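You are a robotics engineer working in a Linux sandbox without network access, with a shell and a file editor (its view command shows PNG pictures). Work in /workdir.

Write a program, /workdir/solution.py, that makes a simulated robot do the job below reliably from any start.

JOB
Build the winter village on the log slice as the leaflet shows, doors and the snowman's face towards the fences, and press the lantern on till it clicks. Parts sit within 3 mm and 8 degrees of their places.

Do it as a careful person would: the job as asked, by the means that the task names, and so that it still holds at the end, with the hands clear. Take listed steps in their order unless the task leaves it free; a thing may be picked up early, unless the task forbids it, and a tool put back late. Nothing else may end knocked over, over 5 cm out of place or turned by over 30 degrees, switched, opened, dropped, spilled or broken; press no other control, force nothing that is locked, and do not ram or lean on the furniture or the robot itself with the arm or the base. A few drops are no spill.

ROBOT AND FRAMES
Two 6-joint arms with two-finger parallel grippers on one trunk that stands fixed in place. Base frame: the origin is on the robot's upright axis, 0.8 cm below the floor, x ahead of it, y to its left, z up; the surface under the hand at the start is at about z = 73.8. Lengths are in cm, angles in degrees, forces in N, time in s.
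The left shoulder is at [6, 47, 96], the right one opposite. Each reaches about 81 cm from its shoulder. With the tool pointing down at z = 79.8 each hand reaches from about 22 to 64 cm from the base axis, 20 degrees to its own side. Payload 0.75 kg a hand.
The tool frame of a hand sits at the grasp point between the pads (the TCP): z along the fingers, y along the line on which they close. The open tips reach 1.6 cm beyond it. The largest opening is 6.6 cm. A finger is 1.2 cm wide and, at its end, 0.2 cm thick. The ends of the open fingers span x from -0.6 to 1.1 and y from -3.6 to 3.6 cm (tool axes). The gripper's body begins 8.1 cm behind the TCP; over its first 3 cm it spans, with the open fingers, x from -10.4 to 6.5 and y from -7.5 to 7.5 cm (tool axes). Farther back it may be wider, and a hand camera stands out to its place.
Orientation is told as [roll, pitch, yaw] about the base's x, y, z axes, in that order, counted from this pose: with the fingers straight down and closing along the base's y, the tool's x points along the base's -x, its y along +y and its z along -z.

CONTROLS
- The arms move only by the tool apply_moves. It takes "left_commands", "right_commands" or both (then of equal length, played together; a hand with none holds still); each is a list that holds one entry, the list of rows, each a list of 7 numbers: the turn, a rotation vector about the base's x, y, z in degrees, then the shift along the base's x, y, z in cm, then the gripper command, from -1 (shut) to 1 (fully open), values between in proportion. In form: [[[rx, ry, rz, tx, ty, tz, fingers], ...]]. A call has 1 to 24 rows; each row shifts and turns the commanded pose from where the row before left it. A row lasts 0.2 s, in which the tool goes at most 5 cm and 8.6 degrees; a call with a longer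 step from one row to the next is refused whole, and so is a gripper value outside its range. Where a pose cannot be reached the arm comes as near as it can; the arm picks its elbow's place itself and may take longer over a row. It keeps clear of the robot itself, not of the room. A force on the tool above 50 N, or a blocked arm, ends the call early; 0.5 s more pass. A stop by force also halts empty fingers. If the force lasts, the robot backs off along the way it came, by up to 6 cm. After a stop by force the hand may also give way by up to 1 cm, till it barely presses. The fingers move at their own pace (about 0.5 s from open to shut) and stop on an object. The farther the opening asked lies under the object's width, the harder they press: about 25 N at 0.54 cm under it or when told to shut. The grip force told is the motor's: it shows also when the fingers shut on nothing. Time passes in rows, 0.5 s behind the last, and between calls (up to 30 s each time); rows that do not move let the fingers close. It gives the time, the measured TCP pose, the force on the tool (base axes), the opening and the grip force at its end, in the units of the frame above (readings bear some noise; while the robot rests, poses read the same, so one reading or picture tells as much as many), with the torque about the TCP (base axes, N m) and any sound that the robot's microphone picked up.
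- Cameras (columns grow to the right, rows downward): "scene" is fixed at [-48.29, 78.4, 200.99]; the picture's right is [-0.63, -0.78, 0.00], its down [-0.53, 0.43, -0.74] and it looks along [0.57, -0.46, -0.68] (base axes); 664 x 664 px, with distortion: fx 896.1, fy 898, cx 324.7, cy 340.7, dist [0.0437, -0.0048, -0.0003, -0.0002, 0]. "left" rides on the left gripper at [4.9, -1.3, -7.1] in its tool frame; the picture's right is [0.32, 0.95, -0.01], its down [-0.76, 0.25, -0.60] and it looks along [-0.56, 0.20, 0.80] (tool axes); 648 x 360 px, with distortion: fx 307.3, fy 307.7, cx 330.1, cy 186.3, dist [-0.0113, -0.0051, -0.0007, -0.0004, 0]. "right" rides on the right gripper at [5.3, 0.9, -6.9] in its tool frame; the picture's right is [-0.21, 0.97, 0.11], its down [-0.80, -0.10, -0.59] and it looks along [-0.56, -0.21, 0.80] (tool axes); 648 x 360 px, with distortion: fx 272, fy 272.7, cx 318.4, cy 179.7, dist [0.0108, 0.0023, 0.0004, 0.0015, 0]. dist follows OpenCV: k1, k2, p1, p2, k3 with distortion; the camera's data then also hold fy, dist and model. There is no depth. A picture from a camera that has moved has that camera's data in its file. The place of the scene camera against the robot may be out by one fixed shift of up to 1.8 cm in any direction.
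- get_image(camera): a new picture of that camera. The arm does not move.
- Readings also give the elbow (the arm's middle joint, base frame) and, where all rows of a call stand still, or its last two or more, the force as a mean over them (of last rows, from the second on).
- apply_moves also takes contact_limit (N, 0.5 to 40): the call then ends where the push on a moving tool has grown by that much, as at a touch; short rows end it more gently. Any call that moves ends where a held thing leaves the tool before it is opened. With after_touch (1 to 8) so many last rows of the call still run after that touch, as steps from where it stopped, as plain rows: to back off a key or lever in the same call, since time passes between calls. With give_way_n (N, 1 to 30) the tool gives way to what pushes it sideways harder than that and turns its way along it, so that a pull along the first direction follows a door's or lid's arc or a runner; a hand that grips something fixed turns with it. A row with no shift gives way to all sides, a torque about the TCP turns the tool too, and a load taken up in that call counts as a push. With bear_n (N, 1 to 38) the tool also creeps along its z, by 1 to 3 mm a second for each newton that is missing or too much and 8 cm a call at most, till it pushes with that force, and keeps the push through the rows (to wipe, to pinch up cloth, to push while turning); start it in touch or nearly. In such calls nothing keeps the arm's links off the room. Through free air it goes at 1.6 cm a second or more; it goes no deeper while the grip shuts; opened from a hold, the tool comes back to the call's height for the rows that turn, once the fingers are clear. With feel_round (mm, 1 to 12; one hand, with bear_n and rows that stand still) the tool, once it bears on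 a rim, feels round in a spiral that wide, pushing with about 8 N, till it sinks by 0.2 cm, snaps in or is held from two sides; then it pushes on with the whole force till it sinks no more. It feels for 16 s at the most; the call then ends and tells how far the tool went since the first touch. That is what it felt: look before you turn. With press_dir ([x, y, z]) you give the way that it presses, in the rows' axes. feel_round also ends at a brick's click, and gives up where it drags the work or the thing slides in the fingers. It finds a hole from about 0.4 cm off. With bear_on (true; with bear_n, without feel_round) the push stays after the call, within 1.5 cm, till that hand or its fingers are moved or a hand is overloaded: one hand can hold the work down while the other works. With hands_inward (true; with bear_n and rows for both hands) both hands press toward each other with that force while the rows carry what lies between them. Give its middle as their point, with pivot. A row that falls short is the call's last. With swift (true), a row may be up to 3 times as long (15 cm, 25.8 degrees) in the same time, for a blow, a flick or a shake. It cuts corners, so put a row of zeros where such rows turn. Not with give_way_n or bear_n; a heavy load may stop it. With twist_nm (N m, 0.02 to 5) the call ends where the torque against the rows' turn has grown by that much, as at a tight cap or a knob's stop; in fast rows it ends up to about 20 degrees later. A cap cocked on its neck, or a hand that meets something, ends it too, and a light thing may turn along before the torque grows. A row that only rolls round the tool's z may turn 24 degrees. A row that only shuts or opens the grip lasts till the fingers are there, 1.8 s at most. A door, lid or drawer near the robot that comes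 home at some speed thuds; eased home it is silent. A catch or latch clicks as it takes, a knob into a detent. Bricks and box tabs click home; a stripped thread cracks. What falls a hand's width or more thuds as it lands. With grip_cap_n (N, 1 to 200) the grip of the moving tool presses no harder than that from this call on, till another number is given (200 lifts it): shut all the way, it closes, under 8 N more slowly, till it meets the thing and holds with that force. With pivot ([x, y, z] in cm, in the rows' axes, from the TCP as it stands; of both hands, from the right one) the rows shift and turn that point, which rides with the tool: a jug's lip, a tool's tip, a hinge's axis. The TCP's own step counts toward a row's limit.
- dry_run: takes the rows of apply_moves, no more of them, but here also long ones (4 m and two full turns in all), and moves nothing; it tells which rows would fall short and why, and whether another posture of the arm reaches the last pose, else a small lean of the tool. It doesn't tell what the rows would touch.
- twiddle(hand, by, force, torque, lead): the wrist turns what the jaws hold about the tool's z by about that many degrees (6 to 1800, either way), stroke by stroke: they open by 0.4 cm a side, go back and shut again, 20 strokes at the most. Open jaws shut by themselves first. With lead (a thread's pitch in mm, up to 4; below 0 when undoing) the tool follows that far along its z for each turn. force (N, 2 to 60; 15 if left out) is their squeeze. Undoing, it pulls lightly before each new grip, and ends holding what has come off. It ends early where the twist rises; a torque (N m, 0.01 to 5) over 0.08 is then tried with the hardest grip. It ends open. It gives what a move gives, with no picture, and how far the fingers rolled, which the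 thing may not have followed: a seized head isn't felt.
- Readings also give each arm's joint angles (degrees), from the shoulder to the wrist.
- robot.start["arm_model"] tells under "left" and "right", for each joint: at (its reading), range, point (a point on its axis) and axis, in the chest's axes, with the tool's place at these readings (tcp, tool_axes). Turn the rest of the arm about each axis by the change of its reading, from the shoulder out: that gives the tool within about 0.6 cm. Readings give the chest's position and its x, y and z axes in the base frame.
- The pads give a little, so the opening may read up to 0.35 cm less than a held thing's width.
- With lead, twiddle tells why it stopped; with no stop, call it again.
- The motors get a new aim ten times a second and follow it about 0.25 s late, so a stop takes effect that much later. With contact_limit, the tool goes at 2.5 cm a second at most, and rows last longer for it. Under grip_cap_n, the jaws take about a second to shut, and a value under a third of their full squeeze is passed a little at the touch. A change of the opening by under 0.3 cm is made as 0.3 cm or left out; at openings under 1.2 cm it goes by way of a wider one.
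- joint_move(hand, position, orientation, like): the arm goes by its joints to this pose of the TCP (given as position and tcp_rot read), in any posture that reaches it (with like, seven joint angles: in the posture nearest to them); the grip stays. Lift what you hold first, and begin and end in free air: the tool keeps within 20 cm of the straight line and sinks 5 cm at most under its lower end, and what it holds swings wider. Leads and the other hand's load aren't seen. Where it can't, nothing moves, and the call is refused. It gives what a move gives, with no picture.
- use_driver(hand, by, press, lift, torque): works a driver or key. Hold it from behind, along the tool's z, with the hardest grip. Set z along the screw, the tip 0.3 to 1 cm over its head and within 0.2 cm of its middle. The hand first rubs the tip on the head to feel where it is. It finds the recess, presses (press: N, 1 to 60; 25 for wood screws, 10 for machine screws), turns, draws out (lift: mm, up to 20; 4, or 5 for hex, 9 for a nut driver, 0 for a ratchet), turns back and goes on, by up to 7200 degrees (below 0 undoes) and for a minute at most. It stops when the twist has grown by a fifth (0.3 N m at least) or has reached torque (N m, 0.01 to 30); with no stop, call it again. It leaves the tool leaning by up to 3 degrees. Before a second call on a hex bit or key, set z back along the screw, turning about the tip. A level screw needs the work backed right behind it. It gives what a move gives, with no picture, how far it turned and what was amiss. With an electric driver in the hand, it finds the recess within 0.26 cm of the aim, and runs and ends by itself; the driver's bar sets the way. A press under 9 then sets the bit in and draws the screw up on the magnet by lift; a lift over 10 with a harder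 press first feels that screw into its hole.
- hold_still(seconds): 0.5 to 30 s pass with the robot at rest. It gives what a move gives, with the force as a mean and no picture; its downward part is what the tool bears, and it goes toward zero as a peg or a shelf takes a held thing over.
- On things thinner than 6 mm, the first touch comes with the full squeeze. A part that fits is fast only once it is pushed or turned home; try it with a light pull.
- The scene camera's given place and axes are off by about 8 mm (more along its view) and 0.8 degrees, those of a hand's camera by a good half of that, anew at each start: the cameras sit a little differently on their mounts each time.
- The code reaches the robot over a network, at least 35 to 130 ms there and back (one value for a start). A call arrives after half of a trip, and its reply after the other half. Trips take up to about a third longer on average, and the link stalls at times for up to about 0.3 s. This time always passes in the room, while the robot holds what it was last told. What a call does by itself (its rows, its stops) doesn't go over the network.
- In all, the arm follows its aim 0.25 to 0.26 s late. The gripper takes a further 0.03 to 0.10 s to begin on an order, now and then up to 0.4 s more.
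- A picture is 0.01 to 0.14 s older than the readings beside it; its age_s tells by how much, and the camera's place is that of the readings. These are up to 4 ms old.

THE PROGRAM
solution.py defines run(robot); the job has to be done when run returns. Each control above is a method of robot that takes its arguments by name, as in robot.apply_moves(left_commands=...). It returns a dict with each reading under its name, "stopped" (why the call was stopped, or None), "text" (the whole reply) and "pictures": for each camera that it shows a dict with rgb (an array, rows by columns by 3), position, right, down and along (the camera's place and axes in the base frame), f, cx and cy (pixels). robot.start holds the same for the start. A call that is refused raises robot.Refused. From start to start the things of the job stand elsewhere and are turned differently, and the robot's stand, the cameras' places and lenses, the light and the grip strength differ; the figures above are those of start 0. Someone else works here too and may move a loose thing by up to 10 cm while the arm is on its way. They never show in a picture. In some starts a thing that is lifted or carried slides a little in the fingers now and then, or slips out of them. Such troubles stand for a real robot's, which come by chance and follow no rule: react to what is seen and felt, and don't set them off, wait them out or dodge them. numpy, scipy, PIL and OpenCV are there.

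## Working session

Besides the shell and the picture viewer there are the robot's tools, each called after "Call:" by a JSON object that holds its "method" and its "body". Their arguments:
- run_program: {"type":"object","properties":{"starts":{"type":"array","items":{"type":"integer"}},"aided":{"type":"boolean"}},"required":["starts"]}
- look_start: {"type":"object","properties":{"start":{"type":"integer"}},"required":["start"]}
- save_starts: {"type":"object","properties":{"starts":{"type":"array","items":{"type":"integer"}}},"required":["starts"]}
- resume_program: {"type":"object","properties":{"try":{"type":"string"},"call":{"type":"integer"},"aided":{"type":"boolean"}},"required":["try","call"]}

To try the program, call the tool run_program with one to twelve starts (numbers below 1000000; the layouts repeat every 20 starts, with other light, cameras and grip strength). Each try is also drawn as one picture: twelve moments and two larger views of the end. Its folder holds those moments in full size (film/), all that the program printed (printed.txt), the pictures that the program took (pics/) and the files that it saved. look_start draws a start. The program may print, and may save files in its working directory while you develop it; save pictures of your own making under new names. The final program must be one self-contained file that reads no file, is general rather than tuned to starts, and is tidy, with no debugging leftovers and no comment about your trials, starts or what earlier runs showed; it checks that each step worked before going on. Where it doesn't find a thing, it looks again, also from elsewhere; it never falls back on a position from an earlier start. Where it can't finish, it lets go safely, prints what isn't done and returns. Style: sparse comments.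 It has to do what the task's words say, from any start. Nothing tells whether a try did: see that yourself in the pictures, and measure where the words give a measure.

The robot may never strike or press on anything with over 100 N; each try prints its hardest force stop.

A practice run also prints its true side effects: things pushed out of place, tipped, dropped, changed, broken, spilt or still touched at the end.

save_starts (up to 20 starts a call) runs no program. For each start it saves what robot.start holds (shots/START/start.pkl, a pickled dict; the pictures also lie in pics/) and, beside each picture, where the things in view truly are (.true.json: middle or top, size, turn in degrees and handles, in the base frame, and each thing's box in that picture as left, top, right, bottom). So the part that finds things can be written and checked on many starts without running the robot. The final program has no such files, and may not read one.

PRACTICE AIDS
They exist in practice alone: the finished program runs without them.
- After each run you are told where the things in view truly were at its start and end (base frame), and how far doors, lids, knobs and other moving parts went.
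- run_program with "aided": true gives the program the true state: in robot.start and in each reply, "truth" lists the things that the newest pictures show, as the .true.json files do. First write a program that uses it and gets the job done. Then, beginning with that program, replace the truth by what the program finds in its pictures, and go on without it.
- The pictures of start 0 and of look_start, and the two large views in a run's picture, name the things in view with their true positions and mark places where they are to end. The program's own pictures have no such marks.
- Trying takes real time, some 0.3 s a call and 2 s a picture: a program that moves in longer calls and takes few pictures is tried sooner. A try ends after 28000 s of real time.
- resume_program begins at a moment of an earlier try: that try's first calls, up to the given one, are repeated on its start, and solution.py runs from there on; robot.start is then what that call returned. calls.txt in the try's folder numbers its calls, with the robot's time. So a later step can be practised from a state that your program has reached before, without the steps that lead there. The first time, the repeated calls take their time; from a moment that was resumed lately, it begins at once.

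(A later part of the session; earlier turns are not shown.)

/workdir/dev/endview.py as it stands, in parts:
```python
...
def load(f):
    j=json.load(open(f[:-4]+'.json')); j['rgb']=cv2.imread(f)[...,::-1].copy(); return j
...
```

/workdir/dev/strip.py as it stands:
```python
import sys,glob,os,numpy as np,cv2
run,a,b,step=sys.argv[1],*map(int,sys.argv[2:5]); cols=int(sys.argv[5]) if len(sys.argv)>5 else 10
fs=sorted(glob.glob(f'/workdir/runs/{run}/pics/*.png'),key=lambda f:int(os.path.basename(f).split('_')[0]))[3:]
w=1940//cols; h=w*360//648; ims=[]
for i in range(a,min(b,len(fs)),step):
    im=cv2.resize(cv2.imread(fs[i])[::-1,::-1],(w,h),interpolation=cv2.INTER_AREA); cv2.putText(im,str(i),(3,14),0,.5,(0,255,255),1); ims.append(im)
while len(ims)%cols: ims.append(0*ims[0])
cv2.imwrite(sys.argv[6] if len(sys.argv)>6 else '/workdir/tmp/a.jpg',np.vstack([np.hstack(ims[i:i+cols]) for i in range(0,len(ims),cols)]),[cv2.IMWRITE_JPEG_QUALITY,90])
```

Call:
{"method": "run_program", "body": {"starts": [158,159,161,163,166,167,168,169,172,173,174,175]}}

```text
start 158: the program ran to its end; ended at 1191 s after 729 calls; force stops 0; side effects: none; picture: runs/022_start158/film.png
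truly, at the start (base frame, cm): log slice middle [45.6, 8.9, 75.8], turned -70.0 degrees; white church middle [57.7, 30.3, 77.2], turned 87.0 degrees; white tower middle [33.6, 38.3, 79.2], turned 152.0 degrees; red cottage middle [58.2, -12.4, 76.9], turned 135.0 degrees; blue church roof middle [47.6, 30.2, 76.1], turned 43.0 degrees; brown cottage roof middle [50.5, -14.6, 76.1], turned 74.0 degrees; blue spire middle [45.0, 40.9, 77.1], turned -158.0 degrees; tall green fir middle [38.3, 41.6, 79.0], turned -82.0 degrees; tall green fir middle [60.2, -22.5, 79.0], turned 76.0 degrees; small teal spruce middle [53.9, -23.8, 78.0], turned -120.0 degrees; small teal spruce middle [57.5, 40.5, 78.0], turned -50.0 degrees; snowman body middle [42.6, -26.0, 77.0], turned 168.0 degrees; snowman head middle [43.5, -20.0, 76.2], turned 41.0 degrees; top hat middle [38.4, -26.9, 75.5], turned -40.0 degrees; lamp post middle [40.1, 32.2, 77.1], turned -67.0 degrees; short picket fence middle [31.7, 31.0, 76.7], turned 124.0 degrees
truly, at the end (base frame, cm): log slice middle [42.5, 10.6, 75.8], turned -75.0 degrees; white church middle [48.4, 11.7, 78.8], turned -75.0 degrees; white tower middle [47.3, 16.0, 80.8], turned -75.0 degrees; red cottage middle [45.7, 0.6, 78.5], turned -75.0 degrees; blue church roof middle [48.5, 11.7, 82.1], turned -75.0 degrees; brown cottage roof middle [45.6, 0.6, 81.5], turned 105.0 degrees; tall green fir middle [43.7, 21.7, 80.6], turned 9.0 degrees; tall green fir middle [51.5, 4.9, 80.6], turned 8.0 degrees; small teal spruce middle [39.1, -0.8, 79.6], turned 14.0 degrees; small teal spruce middle [36.5, 21.6, 79.6], turned 9.0 degrees; snowman body middle [41.7, 6.7, 78.6], turned 41.0 degrees; snowman head middle [41.3, 6.6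, 81.7], turned -75.0 degrees; top hat middle [41.7, 6.7, 83.5], turned 70.0 degrees; lamp post middle [39.9, 14.5, 79.5], turned 142.0 degrees; short picket fence middle [33.3, 13.3, 78.3], turned -75.0 degrees; short picket fence middle [35.3, 5.8, 78.3], turned -75.0 degrees

start 159: the program ran to its end; ended at 1150 s after 730 calls; force stops 0; side effects: none; picture: runs/022_start159/film.png
truly, at the start (base frame, cm): log slice middle [49.9, 3.2, 76.3], turned -99.0 degrees; white church middle [62.9, 26.2, 77.6], turned -2.0 degrees; white tower middle [60.7, 35.5, 79.7], turned 154.0 degrees; red cottage middle [61.7, -19.0, 77.3], turned 134.0 degrees; blue church roof middle [52.5, 26.8, 76.6], turned -54.0 degrees; brown cottage roof middle [52.1, -18.9, 76.6], turned -37.0 degrees; blue spire middle [53.8, 37.4, 77.6], turned -177.0 degrees; tall green fir middle [46.3, 35.4, 79.5], turned 162.0 degrees; tall green fir middle [62.0, -27.8, 79.5], turned -110.0 degrees; small teal spruce middle [34.5, 38.5, 78.5], turned 4.0 degrees; small teal spruce middle [53.1, -27.0, 78.5], turned -51.0 degrees; snowman body middle [48.0, -29.3, 77.4], turned -11.0 degrees; snowman head middle [47.0, -20.7, 76.6], turned 94.0 degrees; top hat middle [37.5, -31.6, 76.0], turned -126.0 degrees; lamp post middle [45.0, 29.5, 77.6], turned -126.0 degrees; short picket fence middle [36.7, 27.3, 77.2], turned -46.0 degrees
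truly, at the end (base frame, cm): log slice middle [47.3, 5.5, 76.3], turned -93.0 degrees; white church middle [53.3, 4.7, 79.2], turned -93.0 degrees; white tower middle [53.5, 9.1, 81.3], turned -93.0 degrees; red cottage middle [47.2, -5.0, 78.9], turned -93.0 degrees; blue church roof middle [53.3, 4.7, 82.6], turned 87.0 degrees; brown cottage roof middle [47.2, -5.0, 82.0], turned -93.0 degrees; blue spire middle [53.5, 9.1, 87.6], turned -119.0 degrees; tall green fir middle [51.9, 15.7, 81.1], turned 179.0 degrees; tall green fir middle [54.0, -2.8, 81.1], turned -64.0 degrees; small teal spruce middle [45.0, 17.8, 80.1], turned -134.0 degrees; small teal spruce middle [40.5, -4.4, 80.1], turned 140.0 degrees; snowman body middle [45.3, 2.0, 79.0], turned -2.0 degrees; snowman head middle [44.9, 2.1, 82.2], turned -93.0 degrees; top hat middle [45.3, 2.0, 83.9], turned 143.0 degrees; lamp post middle [46.0, 10.0, 80.0], turned 130.0 degrees; short picket fence middle [39.4, 10.9, 78.8], turned 87.0 degrees

start 161: the program ran to its end; ended at 1215 s after 722 calls; force stops 0; side effects: none; picture: runs/022_start161/film.png
truly, at the start (base frame, cm): log slice middle [46.9, 3.2, 75.1], turned -73.0 degrees; white church middle [57.0, 24.7, 76.5], turned 92.0 degrees; white tower middle [33.9, 33.1, 78.5], turned -171.0 degrees; red cottage middle [57.7, -21.8, 76.2], turned 171.0 degrees; blue church roof middle [47.6, 23.8, 75.4], turned 166.0 degrees; brown cottage roof middle [49.8, -19.5, 75.4], turned -176.0 degrees; blue spire middle [50.3, -32.0, 76.4], turned 59.0 degrees; tall green fir middle [39.9, 34.5, 78.3], turned -14.0 degrees; tall green fir middle [58.6, -30.6, 78.3], turned -104.0 degrees; small teal spruce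 middle [52.1, 35.3, 77.3], turned -117.0 degrees; small teal spruce middle [45.7, 35.1, 77.3], turned 98.0 degrees; snowman body middle [41.7, -33.2, 76.3], turned -174.0 degrees; snowman head middle [43.6, -24.9, 75.5], turned 142.0 degrees; top hat middle [35.9, -33.8, 74.8], turned 27.0 degrees; lamp post middle [27.4, 41.9, 76.0], turned -152.0 degrees; short picket fence middle [34.4, 22.8, 76.0], turned -77.0 degrees
truly, at the end (base frame, cm): log slice middle [46.7, 2.9, 75.1], turned -73.0 degrees; white church middle [52.6, 4.3, 78.1], turned -73.0 degrees; white tower middle [51.3, 8.5, 80.1], turned -73.0 degrees; red cottage middle [50.3, -7.0, 77.8], turned -73.0 degrees; blue church roof middle [52.6, 4.3, 81.4], turned 107.0 degrees; brown cottage roof middle [50.3, -6.9, 80.8], turned 107.0 degrees; blue spire middle [51.3, 8.5, 86.4], turned -54.0 degrees; tall green fir middle [47.4, 14.1, 79.9], turned 93.0 degrees; tall green fir middle [55.9, -2.4, 79.9], turned 5.0 degrees; small teal spruce middle [43.8, -8.7, 78.9], turned -37.0 degrees; small teal spruce middle [40.2, 13.6, 78.9], turned 147.0 degrees; snowman body middle [46.1, -1.0, 77.9], turned 121.0 degrees; snowman head middle [45.7, -1.1, 81.0], turned -74.0 degrees; top hat middle [46.0, -1.0, 82.8], turned -33.0 degrees; lamp post middle [43.9, 6.7, 78.8], turned 72.0 degrees; short picket fence middle [37.4, 5.2, 77.6], turned -73.0 degrees

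start 163: the program ran to its end; ended at 1164 s after 736 calls; force stops 0; side effects: none; picture: runs/022_start163/film.png
truly, at the start (base frame, cm): log slice middle [40.9, 11.7, 75.6], turned -101.0 degrees; white church middle [50.8, 34.8, 76.9], turned -159.0 degrees; white tower middle [42.0, 44.3, 79.0], turned 53.0 degrees; red cottage middle [55.8, -6.3, 76.6], turned 142.0 degrees; blue church roof middle [40.0, 35.5, 75.9], turned -89.0 degrees; brown cottage roof middle [45.5, -10.3, 75.9], turned -2.0 degrees; blue spire middle [49.3, -17.9, 76.9], turned 93.0 degrees; tall green fir middle [32.5, 42.9, 78.8], turned 177.0 degrees; tall green fir middle [54.2, -19.6, 78.8], turned 159.0 degrees; small teal spruce middle [26.6, 43.8, 77.8], turned 63.0 degrees; small teal spruce middle [50.5, 46.3, 77.8], turned -178.0 degrees; snowman body middle [42.3, -20.0, 76.7], turned -157.0 degrees; snowman head middle [38.1, -13.2, 75.9], turned 68.0 degrees; top hat middle [31.1, -22.2, 75.3], turned -128.0 degrees; lamp post middle [33.9, 37.1, 76.9], turned -22.0 degrees; short picket fence middle [28.4, 33.8, 76.5], turned 0.0 degrees
truly, at the end (base frame, cm): log slice middle [41.3, 11.4, 75.6], turned -101.0 degrees; white church middle [47.2, 9.9, 78.5], turned -101.0 degrees; white tower middle [48.0, 14.2, 80.6], turned -101.0 degrees; red cottage middle [39.8, 1.0, 78.2], turned -101.0 degrees; blue church roof middle [47.1, 9.9, 81.9], turned 80.0 degrees; brown cottage roof middle [39.8, 1.0, 81.3], turned -101.0 degrees; blue spire middle [48.0, 14.2, 86.9], turned 112.0 degrees; tall green fir middle [47.3, 21.0, 80.4], turned -95.0 degrees; tall green fir middle [46.9, 2.4, 80.4], turned -76.0 degrees; small teal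 spruce middle [33.3, 2.6, 79.4], turned 179.0 degrees; small teal spruce middle [40.7, 24.0, 79.4], turned -143.0 degrees; snowman body middle [38.9, 8.3, 78.3], turned -4.0 degrees; snowman head middle [38.5, 8.4, 81.5], turned -102.0 degrees; top hat middle [38.9, 8.4, 83.3], turned 11.0 degrees; lamp post middle [40.7, 16.1, 79.3], turned -132.0 degrees; short picket fence middle [34.2, 17.9, 78.1], turned 79.0 degrees

start 166: the program ran to its end; ended at 1136 s after 704 calls; force stops 0; side effects: none; picture: runs/022_start166/film.png
truly, at the start (base frame, cm): log slice middle [45.5, -2.6, 76.2], turned -80.0 degrees; white church middle [60.0, 21.6, 77.5], turned 14.0 degrees; white tower middle [46.1, -33.2, 79.6], turned 174.0 degrees; red cottage middle [56.0, -22.3, 77.2], turned 97.0 degrees; blue church roof middle [50.7, 23.8, 76.5], turned 29.0 degrees; brown cottage roof middle [46.0, -26.1, 76.5], turned 142.0 degrees; blue spire middle [58.6, 32.7, 77.5], turned 0.0 degrees; tall green fir middle [44.5, 30.4, 79.4], turned 110.0 degrees; tall green fir middle [55.6, -37.1, 79.4], turned 26.0 degrees; small teal spruce middle [50.9, 34.8, 78.4], turned 174.0 degrees; small teal spruce middle [38.5, 32.3, 78.4], turned -61.0 degrees; snowman body middle [38.8, -33.2, 77.3], turned -139.0 degrees; snowman head middle [39.1, -25.8, 76.5], turned 84.0 degrees; top hat middle [29.7, -32.4, 75.9], turned 24.0 degrees; lamp post middle [43.4, 24.5, 77.5], turned 158.0 degrees; short picket fence middle [37.7, 21.2, 77.1], turned 77.0 degrees
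truly, at the end (base frame, cm): log slice middle [46.0, -2.5, 76.2], turned -80.0 degrees; white church middle [52.0, -1.8, 79.1], turned -80.0 degrees; white tower middle [51.2, 2.5, 81.2], turned -81.0 degrees; red cottage middle [48.3, -12.7, 78.8], turned -80.0 degrees; blue church roof middle [51.9, -1.9, 82.5], turned 100.0 degrees; brown cottage roof middle [48.3, -12.7, 81.9], turned 100.0 degrees; blue spire middle [51.2, 2.5, 87.5], turned 25.0 degrees; tall green fir middle [48.1, 8.5, 81.0], turned 56.0 degrees; tall green fir middle [54.4, -8.9, 81.0], turned -157.0 degrees; small teal spruce middle [41.6, -13.6, 80.0], turned -112.0 degrees; small teal spruce middle [40.9, 9.0, 80.0], turned -72.0 degrees; snowman body middle [44.8, -6.2, 78.9], turned 110.0 degrees; snowman head middle [44.4, -6.3, 82.1], turned -81.0 degrees; top hat middle [44.8, -6.2, 83.8], turned 165.0 degrees; lamp post middle [43.7, 1.7, 79.9], turned 67.0 degrees; short picket fence middle [37.1, 1.0, 78.7], turned 100.0 degrees

start 167: the program ran to its end; ended at 1364 s after 802 calls; force stops 0; side effects: none; picture: runs/022_start167/film.png
truly, at the start (base frame, cm): log slice middle [49.9, 12.6, 75.1], turned -105.0 degrees; white church middle [63.0, 35.2, 76.4], turned 131.0 degrees; white tower middle [63.0, 45.5, 78.5], turned 14.0 degrees; red cottage middle [63.5, -6.0, 76.1], turned 45.0 degrees; blue church roof middle [53.5, 36.9, 75.4], turned 23.0 degrees; brown cottage roof middle [52.7, -10.7, 75.4], turned 9.0 degrees; blue spire middle [37.3, 45.7, 76.4], turned -76.0 degrees; tall green fir middle [47.0, 48.3, 78.2], turned 155.0 degrees; tall green fir middle [61.7, -17.5, 78.2], turned -13.0 degrees; small teal spruce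 middle [54.4, 48.7, 77.2], turned 165.0 degrees; small teal spruce middle [56.1, -18.3, 77.2], turned -76.0 degrees; snowman body middle [45.6, -20.6, 76.2], turned -44.0 degrees; snowman head middle [45.1, -10.5, 75.4], turned -143.0 degrees; top hat middle [35.8, -19.5, 74.8], turned -81.0 degrees; lamp post middle [46.0, 39.5, 76.4], turned -46.0 degrees; short picket fence middle [38.4, 34.6, 76.0], turned -178.0 degrees
truly, at the end (base frame, cm): log slice middle [47.0, 12.6, 75.1], turned -111.0 degrees; white church middle [52.5, 10.1, 78.0], turned -111.0 degrees; white tower middle [54.1, 14.2, 80.1], turned -111.0 degrees; red cottage middle [43.7, 2.6, 77.7], turned -111.0 degrees; blue church roof middle [52.5, 10.1, 81.4], turned -111.0 degrees; brown cottage roof middle [43.7, 2.6, 80.8], turned 69.0 degrees; blue spire middle [54.1, 14.2, 86.4], turned 122.0 degrees; tall green fir middle [54.5, 21.0, 79.8], turned 140.0 degrees; tall green fir middle [51.0, 2.7, 79.8], turned 58.0 degrees; small teal spruce middle [48.5, 25.0, 78.8], turned -87.0 degrees; small teal spruce middle [37.6, 5.2, 78.8], turned -59.0 degrees; snowman body middle [44.1, 10.0, 77.8], turned 171.0 degrees; snowman head middle [43.7, 10.1, 80.9], turned -112.0 degrees; top hat middle [44.1, 10.0, 82.7], turned 25.0 degrees; lamp post middle [47.2, 17.3, 78.8], turned 7.0 degrees; short picket fence middle [41.1, 20.1, 77.6], turned -111.0 degrees

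start 168: the program ran to its end; ended at 1262 s after 780 calls; force stops 0; side effects: none; picture: runs/022_start168/film.png
truly, at the start (base frame, cm): log slice middle [39.5, -12.5, 74.8], turned -105.0 degrees; white church middle [54.1, 7.8, 76.1], turned -59.0 degrees; white tower middle [57.4, 21.0, 78.2], turned -111.0 degrees; red cottage middle [48.3, -35.0, 75.8], turned 157.0 degrees; blue church roof middle [48.8, 13.8, 75.1], turned -2.0 degrees; brown cottage roof middle [39.6, -34.1, 75.1], turned 102.0 degrees; blue spire middle [34.5, 25.7, 76.1], turned -61.0 degrees; tall green fir middle [42.6, 24.4, 77.9], turned 8.0 degrees; tall green fir middle [43.9, -44.3, 77.9], turned -40.0 degrees; small teal spruce middle [50.3, 22.5, 76.9], turned -84.0 degrees; small teal spruce middle [35.6, -46.8, 76.9], turned 176.0 degrees; snowman body middle [28.5, -41.2, 75.9], turned -107.0 degrees; snowman head middle [29.1, -35.8, 75.1], turned 147.0 degrees; top hat middle [22.4, -39.3, 74.5], turned 42.0 degrees; lamp post middle [41.5, 14.1, 76.1], turned -16.0 degrees; short picket fence middle [33.7, 14.0, 75.7], turned 84.0 degrees
truly, at the end (base frame, cm): log slice middle [40.4, -12.3, 74.8], turned -104.0 degrees; white church middle [46.1, -14.1, 77.7], turned -104.0 degrees; white tower middle [47.2, -9.9, 79.8], turned -104.0 degrees; red cottage middle [38.3, -22.5, 77.4], turned -104.0 degrees; blue church roof middle [46.2, -14.1, 81.1], turned -105.0 degrees; brown cottage roof middle [38.3, -22.5, 80.5], turned 76.0 degrees; blue spire middle [47.2, -9.9, 86.1], turned -1.0 degrees; tall green fir middle [45.4, -21.6, 79.5], turned 56.0 degrees; tall green fir middle [46.9, -3.1, 79.5], turned 179.0 degrees;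 small teal spruce middle [40.5, 0.3, 78.5], turned 17.0 degrees; small teal spruce middle [31.9, -20.6, 78.5], turned 92.0 degrees; snowman body middle [37.8, -15.2, 77.5], turned 128.0 degrees; snowman head middle [37.4, -15.1, 80.6], turned -105.0 degrees; top hat middle [37.8, -15.2, 82.4], turned 58.0 degrees; lamp post middle [40.0, -7.5, 78.5], turned 64.0 degrees; short picket fence middle [33.7, -5.4, 77.3], turned 76.0 degrees

start 169: the program ran to its end; ended at 1001 s after 610 calls; force stops 0; side effects: none; picture: runs/022_start169/film.png
truly, at the start (base frame, cm): log slice middle [45.7, 16.0, 75.1], turned -68.0 degrees; white church middle [53.3, 40.3, 76.5], turned -123.0 degrees; white tower middle [27.9, 46.7, 78.5], turned 57.0 degrees; red cottage middle [61.2, -1.0, 76.2], turned -159.0 degrees; blue church roof middle [43.6, 43.8, 75.4], turned -89.0 degrees; brown cottage roof middle [53.3, -4.9, 75.4], turned -6.0 degrees; blue spire middle [49.4, 55.2, 76.4], turned 71.0 degrees; tall green fir middle [35.8, 50.0, 78.3], turned -153.0 degrees; tall green fir middle [63.4, -13.4, 78.3], turned -107.0 degrees; small teal spruce middle [58.7, -11.4, 77.3], turned 129.0 degrees; small teal spruce middle [41.1, 51.0, 77.3], turned -11.0 degrees; snowman body middle [47.9, -17.4, 76.3], turned 71.0 degrees; snowman head middle [45.0, -7.4, 75.5], turned -109.0 degrees; top hat middle [40.3, -15.8, 74.8], turned 76.0 degrees; lamp post middle [36.2, 41.3, 76.4], turned 77.0 degrees; short picket fence middle [29.2, 38.4, 76.0], turned -141.0 degrees
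truly, at the end (base frame, cm): log slice middle [42.1, 16.1, 75.1], turned -75.0 degrees; white church middle [48.0, 17.3, 78.1], turned -75.0 degrees; white tower middle [46.8, 21.5, 80.1], turned -74.0 degrees; red cottage middle [45.4, 6.1, 77.8], turned -75.0 degrees; blue church roof middle [48.0, 17.2, 81.4], turned 105.0 degrees; brown cottage roof middle [45.4, 6.1, 80.8], turned 106.0 degrees; blue spire middle [46.8, 21.5, 86.4], turned 67.0 degrees; tall green fir middle [35.8, 50.0, 78.3], turned -153.0 degrees; tall green fir middle [63.4, -13.4, 78.3], turned -107.0 degrees; small teal spruce middle [58.7, -11.4, 77.3], turned 129.0 degrees; small teal spruce middle [41.1, 51.0, 77.3], turned -11.0 degrees; snowman body middle [41.3, 12.2, 77.9], turned 94.0 degrees; snowman head middle [40.9, 12.1, 81.0], turned -75.0 degrees; top hat middle [41.3, 12.2, 82.8], turned 6.0 degrees; lamp post middle [39.4, 20.0, 78.8], turned -16.0 degrees; short picket fence middle [32.8, 18.7, 77.6], turned -74.0 degrees
Not finished: no hand can bring the lantern to its place. Not in place: lantern, fir, fir, spruce, spruce. Lantern clicked: False.

start 172: the program ran to its end; ended at 1178 s after 732 calls; force stops 0; side effects: none; picture: runs/022_start172/film.png
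truly, at the start (base frame, cm): log slice middle [45.0, 4.4, 75.7], turned -86.0 degrees; white church middle [59.2, 23.5, 77.1], turned 105.0 degrees; white tower middle [40.6, -32.0, 79.1], turned -107.0 degrees; red cottage middle [52.1, -18.6, 76.8], turned 3.0 degrees; blue church roof middle [50.0, 25.9, 76.0], turned -134.0 degrees; brown cottage roof middle [43.9, -17.6, 76.0], turned 61.0 degrees; blue spire middle [53.9, 35.3, 77.0], turned -37.0 degrees; tall green fir middle [46.2, 36.4, 78.9], turned 160.0 degrees; tall green fir middle [51.0, -30.1, 78.9], turned -27.0 degrees; small teal spruce middle [36.8, 37.5, 77.9], turned -104.0 degrees; small teal spruce middle [59.5, 38.1, 77.9], turned 74.0 degrees; snowman body middle [33.8, -26.4, 76.9], turned -85.0 degrees; snowman head middle [35.2, -21.1, 76.1], turned -144.0 degrees; top hat middle [23.8, -27.8, 75.4], turned 99.0 degrees; lamp post middle [43.4, 29.7, 77.0], turned 42.0 degrees; short picket fence middle [37.1, 27.9, 76.6], turned -137.0 degrees
truly, at the end (base frame, cm): log slice middle [45.6, 4.4, 75.7], turned -87.0 degrees; white church middle [51.6, 4.3, 78.7], turned -86.0 degrees; white tower middle [51.3, 8.7, 80.7], turned -87.0 degrees; red cottage middle [46.7, -6.1, 78.4], turned -87.0 degrees; blue church roof middle [51.6, 4.3, 82.0], turned -86.0 degrees; brown cottage roof middle [46.7, -6.1, 81.4], turned -86.0 degrees; blue spire middle [51.3, 8.7, 87.0], turned -121.0 degrees; tall green fir middle [49.0, 15.1, 80.5], turned -109.0 degrees; tall green fir middle [53.2, -3.0, 80.5], turned -57.0 degrees; small teal spruce middle [41.9, 16.4, 79.5], turned -3.0 degrees; small teal spruce middle [40.0, -6.2, 79.5], turned 118.0 degrees; snowman body middle [44.0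, 0.8, 78.5], turned 44.0 degrees; snowman head middle [43.6, 0.7, 81.6], turned -86.0 degrees; top hat middle [44.0, 0.8, 83.4], turned -17.0 degrees; lamp post middle [43.8, 8.8, 79.4], turned -5.0 degrees; short picket fence middle [37.1, 8.8, 78.2], turned -87.0 degrees

start 173: the program ran to its end; ended at 1296 s after 849 calls; force stops 0; side effects: none; picture: runs/022_start173/film.png
truly, at the start (base frame, cm): log slice middle [46.2, -2.4, 76.2], turned -57.0 degrees; white church middle [51.4, 23.8, 77.6], turned 98.0 degrees; white tower middle [56.0, -33.6, 79.6], turned -130.0 degrees; red cottage middle [60.7, -17.2, 77.3], turned 132.0 degrees; blue church roof middle [42.2, 21.6, 76.5], turned -51.0 degrees; brown cottage roof middle [53.1, -25.4, 76.5], turned -94.0 degrees; blue spire middle [24.7, 30.4, 77.5], turned -9.0 degrees; tall green fir middle [30.1, 31.2, 79.4], turned 97.0 degrees; tall green fir middle [64.3, -28.2, 79.4], turned 131.0 degrees; small teal spruce middle [48.3, 32.8, 78.4], turned -18.0 degrees; small teal spruce middle [38.0, 31.9, 78.4], turned 65.0 degrees; snowman body middle [48.0, -31.7, 77.4], turned -116.0 degrees; snowman head middle [44.0, -27.8, 76.6], turned -120.0 degrees; top hat middle [40.8, -34.9, 75.9], turned -146.0 degrees; lamp post middle [33.7, 22.6, 77.5], turned 107.0 degrees; short picket fence middle [26.2, 19.8, 77.1], turned 90.0 degrees
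truly, at the end (base frame, cm): log slice middle [46.8, -2.1, 76.2], turned -56.0 degrees; white church middle [52.0, 0.9, 79.2], turned -56.0 degrees; white tower middle [49.5, 4.6, 81.2], turned -56.0 degrees; red cottage middle [53.0, -10.5, 78.9], turned -56.0 degrees; blue church roof middle [52.0, 0.9, 82.5], turned 124.0 degrees; brown cottage roof middle [53.0, -10.5, 81.9], turned -56.0 degrees; blue spire middle [49.6, 4.6, 87.5], turned 94.0 degrees; tall green fir middle [44.2, 8.9, 81.0], turned -167.0 degrees; tall green fir middle [57.1, -4.6, 81.0], turned 148.0 degrees; small teal spruce middle [37.5, 6.3, 80.0], turned -29.0 degrees; small teal spruce middle [47.3, -14.0, 80.0], turned 84.0 degrees; snowman body middle [47.2, -6.0, 79.0], turned 150.0 degrees; snowman head middle [47.0, -6.2, 82.1], turned -56.0 degrees; top hat middle [47.3, -6.0, 83.9], turned 97.0 degrees; lamp post middle [43.0, 0.8, 79.9], turned 79.0 degrees; short picket fence middle [41.6, -9.0, 78.7], turned 124.0 degrees

start 174: the program ran to its end; ended at 1383 s after 874 calls; force stops 0; side effects: none; picture: runs/022_start174/film.png
truly, at the start (base frame, cm): log slice middle [54.9, 3.6, 75.3], turned -87.0 degrees; white church middle [61.1, 27.0, 76.6], turned 131.0 degrees; white tower middle [60.5, -28.9, 78.7], turned -171.0 degrees; red cottage middle [66.2, -17.4, 76.3], turned -79.0 degrees; blue church roof middle [52.6, 31.6, 75.6], turned 77.0 degrees; brown cottage roof middle [60.0, -18.7, 75.6], turned 29.0 degrees; blue spire middle [35.5, 38.6, 76.6], turned 158.0 degrees; tall green fir middle [42.7, 39.2, 78.5], turned -109.0 degrees; tall green fir middle [66.8, -28.2, 78.5], turned 104.0 degrees; small teal spruce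 middle [51.0, 41.2, 77.5], turned -79.0 degrees; small teal spruce middle [62.2, 38.6, 77.5], turned -53.0 degrees; snowman body middle [53.1, -25.4, 76.4], turned -24.0 degrees; snowman head middle [50.6, -19.8, 75.6], turned -73.0 degrees; top hat middle [46.5, -26.9, 75.0], turned 110.0 degrees; lamp post middle [45.9, 30.2, 76.6], turned 74.0 degrees; short picket fence middle [39.9, 27.5, 76.2], turned 47.0 degrees
truly, at the end (base frame, cm): log slice middle [51.6, 5.5, 75.3], turned -82.0 degrees; white church middle [57.6, 5.9, 78.2], turned -82.0 degrees; white tower middle [57.1, 10.3, 80.3], turned -82.0 degrees; red cottage middle [53.5, -4.8, 77.9], turned -82.0 degrees; blue church roof middle [57.7, 5.9, 81.6], turned -82.0 degrees; brown cottage roof middle [53.5, -4.8, 81.0], turned -82.0 degrees; blue spire middle [57.0, 10.3, 86.6], turned 87.0 degrees; tall green fir middle [54.2, 16.5, 80.1], turned 3.0 degrees; tall green fir middle [59.8, -1.2, 80.1], turned 94.0 degrees; small teal spruce middle [47.0, 17.2, 79.1], turned 140.0 degrees; small teal spruce middle [46.8, -5.4, 79.1], turned -36.0 degrees; snowman body middle [50.3, 1.8, 78.0], turned 17.0 degrees; snowman head middle [49.9, 1.8, 81.2], turned -82.0 degrees; top hat middle [50.3, 1.9, 82.9], turned -91.0 degrees; lamp post middle [49.6, 9.8, 79.0], turned -8.0 degrees; short picket fence middle [42.8, 9.4, 77.8], turned 98.0 degrees

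start 175: the program ran to its end; ended at 1385 s after 851 calls; force stops 0; side effects: none; picture: runs/022_start175/film.png
truly, at the start (base frame, cm): log slice middle [47.6, -3.7, 75.8], turned -81.0 degrees; white church middle [60.2, 17.4, 77.1], turned 112.0 degrees; white tower middle [46.2, -38.3, 79.2], turned 91.0 degrees; red cottage middle [53.0, -28.2, 76.8], turned 133.0 degrees; blue church roof middle [51.4, 18.8, 76.1], turned -20.0 degrees; brown cottage roof middle [45.9, -28.3, 76.1], turned 107.0 degrees; blue spire middle [53.5, 24.9, 77.1], turned 163.0 degrees; tall green fir middle [48.5, 27.7, 79.0], turned -60.0 degrees; tall green fir middle [51.3, -40.2, 79.0], turned 168.0 degrees; small teal spruce middle [63.3, 26.4, 78.0], turned 64.0 degrees; small teal spruce middle [38.1, 30.8, 78.0], turned 30.0 degrees; snowman body middle [36.0, -38.7, 76.9], turned 25.0 degrees; snowman head middle [38.1, -30.9, 76.1], turned 74.0 degrees; top hat middle [30.0, -35.0, 75.5], turned 129.0 degrees; lamp post middle [45.5, 19.4, 77.1], turned 71.0 degrees; short picket fence middle [36.8, 16.4, 76.7], turned -70.0 degrees
truly, at the end (base frame, cm): log slice middle [43.9, -3.8, 75.8], turned -89.0 degrees; white church middle [49.9, -4.1, 78.7], turned -89.0 degrees; white tower middle [49.8, 0.3, 80.8], turned -89.0 degrees; red cottage middle [44.5, -14.2, 78.4], turned -89.0 degrees; blue church roof middle [49.9, -4.1, 82.1], turned 90.0 degrees; brown cottage roof middle [44.5, -14.2, 81.5], turned 91.0 degrees; blue spire middle [49.8, 0.4, 87.1], turned 26.0 degrees; tall green fir middle [47.8, 6.8, 80.6], turned -45.0 degrees; tall green fir middle [51.2, -11.5, 80.6], turned 80.0 degrees; small teal spruce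 middle [37.8, -14.1, 79.6], turned 71.0 degrees; small teal spruce middle [40.7, 8.4, 79.6], turned 141.0 degrees; snowman body middle [42.1, -7.3, 78.5], turned -168.0 degrees; snowman head middle [41.7, -7.3, 81.7], turned -89.0 degrees; top hat middle [42.1, -7.3, 83.5], turned 160.0 degrees; lamp post middle [42.3, 0.7, 79.5], turned -76.0 degrees; short picket fence middle [35.7, -6.7, 78.3], turned -89.0 degrees
```

```bash
cd /workdir && n=$(grep -c get_image runs/022_start169/calls.txt); echo $n; python3 dev/strip.py 022_start169 $((n-42)) $n 1 6 tmp/a.jpg
```

```text
237
```

View /workdir/tmp/a.jpg

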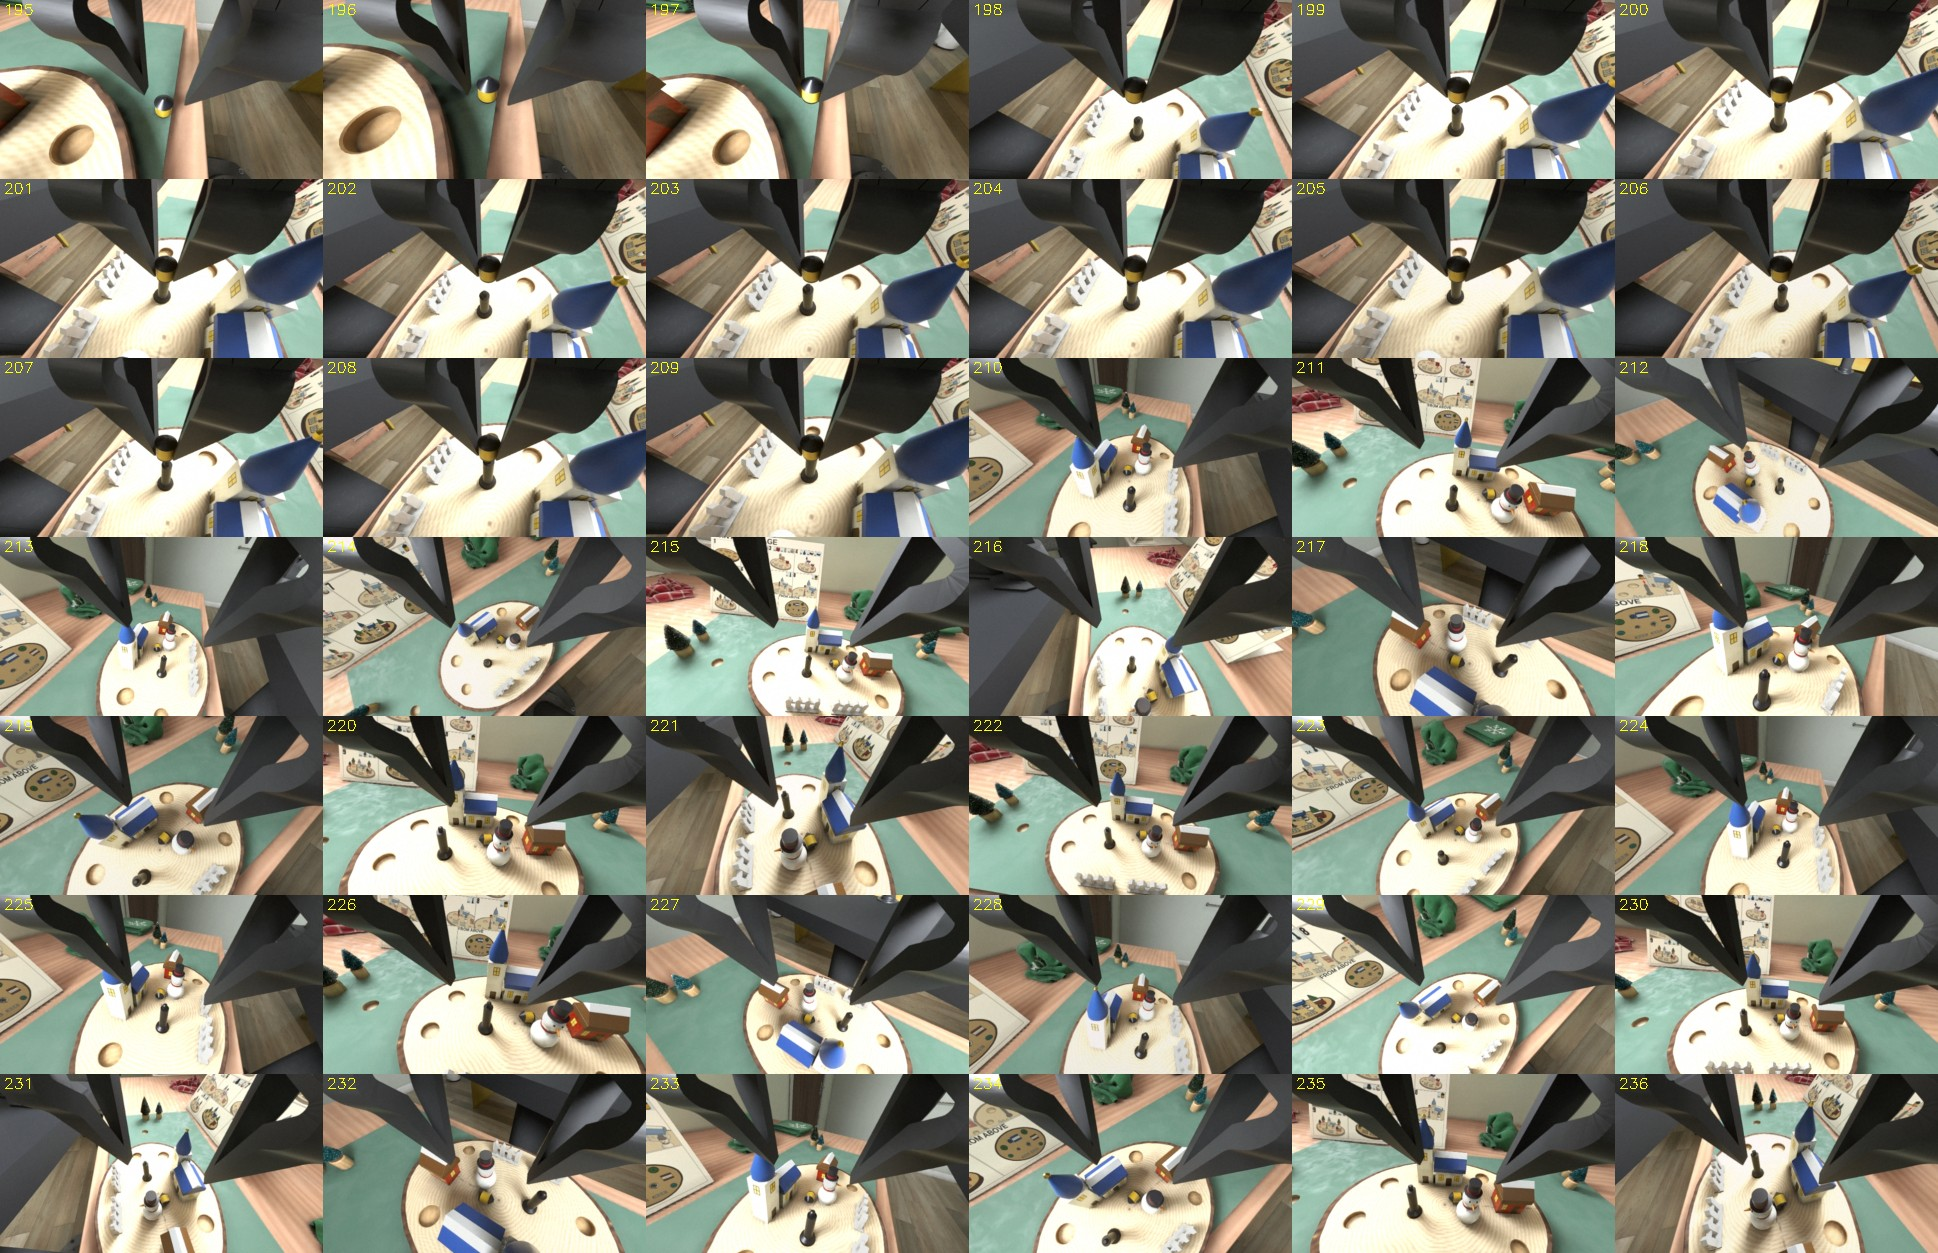

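```bash
cd /workdir && python3 - <<'E'
import glob,os,cv2,numpy as np,json
fs=sorted(glob.glob('runs/022_start169/pics/*.png'),key=lambda f:int(os.path.basename(f).split('_')[0]))[3:]
calls=[l.split() for l in open('runs/022_start169/calls.txt')]
gi=[int(c[0]) for c in calls if c[3]=='get_image']
ims=[]
for i in [197,199,200,201,202,204,205,206,208,209]:
    im=cv2.imread(fs[i])[::-1,::-1][130:290,270:390]; im=np.uint8(255*(im/255.)**.6)
    im=cv2.resize(im,None,None,3.2,3.2,cv2.INTER_CUBIC); cv2.putText(im,str(i),(3,20),0,.7,(0,255,255),2); ims.append(im)
    print(i,gi[i],fs[i][-14:],json.load(open(fs[i][:-4]+'.json'))['position'])
print(gi[188:196], gi[210])
cv2.imwrite('tmp/a.jpg',np.vstack([np.hstack(ims[:5]),np.hstack(ims[5:])]))
E
grep -n -A32 "PLAN lantern" runs/018_start107/notes.txt | cut -c1-190 | grep -v "slice\|hold met" | head -40
```

```text
197 513 s/562_left.png [33.41, 4.94, 85.75]
199 518 s/567_left.png [42.37, 14.68, 91.79]
200 520 s/569_left.png [42.45, 14.57, 90.87]
201 525 s/574_left.png [42.63, 14.5, 90.36]
202 527 s/576_left.png [42.5, 15.2, 93.18]
204 531 s/580_left.png [42.57, 14.53, 90.92]
205 537 s/586_left.png [42.52, 14.6, 90.38]
206 539 s/589_left.png [42.28, 14.17, 93.24]
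208 543 s/593_left.png [42.37, 14.59, 90.95]
209 548 s/598_left.png [42.46, 14.49, 90.24]
[488, 490, 492, 496, 500, 502, 504, 506] 553
387: 588  1008   99 PLAN lantern left cost 2.37 grip 0 lean 10.00 
388- 590  1013   99    track lantern met 0.66 judge 1.02 [-0.27 -0.07  0.21  0.13 -1.21 -0.23]
389- 592  1015   99    track lantern met 0.61 judge 1.05 [-0.44 -0.11 -0.08 -0.07 -0.06 -0.56]
390- 594  1016   99    track lantern met 0.58 judge 0.73 [-0.52 -0.09  0.01  0.14 -0.86 -0.8 ]
391- 596  1019   99   gripped 1.47 miss [-0.53 -0.97  2.42]
395- 601  1026   99    track lamp post met 0.77 judge 0.98 [-0.    0.03 -0.    0.2   0.12 -0.1 ]
398- 603  1028  100    track lamp post met 0.81 judge 1.16 [ 0.06  0.09  0.01  0.14  0.26 -0.24]
400- 605  1029  100   SLID
402- 605  1029  100    track lamp post met 0.79 judge 1.38 [ 0.05 -0.12  0.01 -0.08 -0.03 -0.07]
403- 606  1031  100   at mouth [ 1.74 -1.47  3.35] [1.07 0.6  3.42] way [-0.25  0.97] [-0.1   0.03 -0.37]
404- 607  1033  100   pecked [-0.65  1.12 -0.61] [ 3.8 -3.3  4.7]
405- 608  1034  100   pecked [-0.62  1.39 -3.79] [ 3.8 -3.   5. ]
406- 609  1036  100   down [0.28 2.42 3.55] [-0.2  0.   8.2]
407- 610  1039  100   wiggled [ 0.45  5.25 -4.15] [ 13.8 -10.6   2. ]
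411- 613  1041  100    track lamp post met 0.80 judge 0.99 [ 0.01 -0.04  0.    0.04  0.07 -0.06]
414- 615  1043  100    track lamp post met 0.75 judge 1.26 [-0.03 -0.02  0.02  0.09 -0.06 -0.06]
417- 617  1044  100    track lamp post met 0.75 judge 1.12 [-0.02 -0.03  0.02  0.06  0.18 -0.02]
418- 618  1046  100   at mouth [-0.91  0.97  5.01] [0.18 0.15 3.35] way [0.97 0.25] [-0.16 -0.15 -0.2 ]
419- 619  1047  100   pecked [ 1.04  0.31 -1.06] [ 3.4 -3.   4.2]
--
499: 776  1331  122 PLAN lantern left cost inf grip 0 lean -5.00 
500- 786  1351  123   search lantern 16 0.48 (array([71.63,  8.6 , 74.51]), np.float64(-0.7106649540054973))
501- 786  1351  123    refit 0.32 0.40 [-14.31 -33.59  45.22 -11.61   9.68  -2.36] 0.31
502- 786  1351  124    refit 0.59 0.63 [ 2.46 -2.29  0.19 -0.02 -0.   -0.13] 0.46
503- 797  1375  125   search lantern 4 0.37 (array([54.42, 22.01, 78.08]), np.float64(-0.7112072561251384))
504- 797  1375  126    refit 0.35 0.49 [ 66.65 -14.23  -3.98   3.68 -11.12 -13.96] 0.73
505- 797  1375  127    refit 0.49 0.57 [-28.99  -2.18  -1.43  -0.78  -2.49   1.38] 0.31
506- 797  1375  127   sure 1.02
507- 844  1456  129   found lantern 0.48 [55.29 22.41 78.15]
508- 855  1479  131   search lantern 4 0.32 (array([55.26, 21.83, 76.79]), np.float64(0.06578610588693302))
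509- 855  1479  131    refit 0.40 0.57 [ 1.46 14.02 -7.68  0.26 -3.64 -5.58] 0.46
510- 855  1479  132    refit 0.25 0.49 [ 63.18  70.66  26.54  -0.88  -4.62 -24.53] 0.44
511- 855  1479  132   sure 1.06
512- 855  1479  133   found lantern 0.28 [ 68.02 -32.07  74.47]
513- 867  1508  134   search lantern 4 0.22 (array([ 68.9 , -34.94,  73.45]), np.float64(0.06687479216221179))
514- 867  1508  135    refit 0.27 0.33 [-38.44  44.92 -29.71  -2.12  12.93  10.09] 0.22
515- 867  1508  135    refit 0.28 0.37 [ 20.18  14.7   22.65   9.22 -19.61  -8.58] 0.14
516- 867  1508  135   sure 0.40
517- 867  1508  136   found lantern 0.24 [ 58.74 -23.96  74.5 ]
518- 878  1534  137   search lantern 4 0.33 (array([ 61.73, -24.3 ,  73.48]), np.float64(0.06670999741591266))
```

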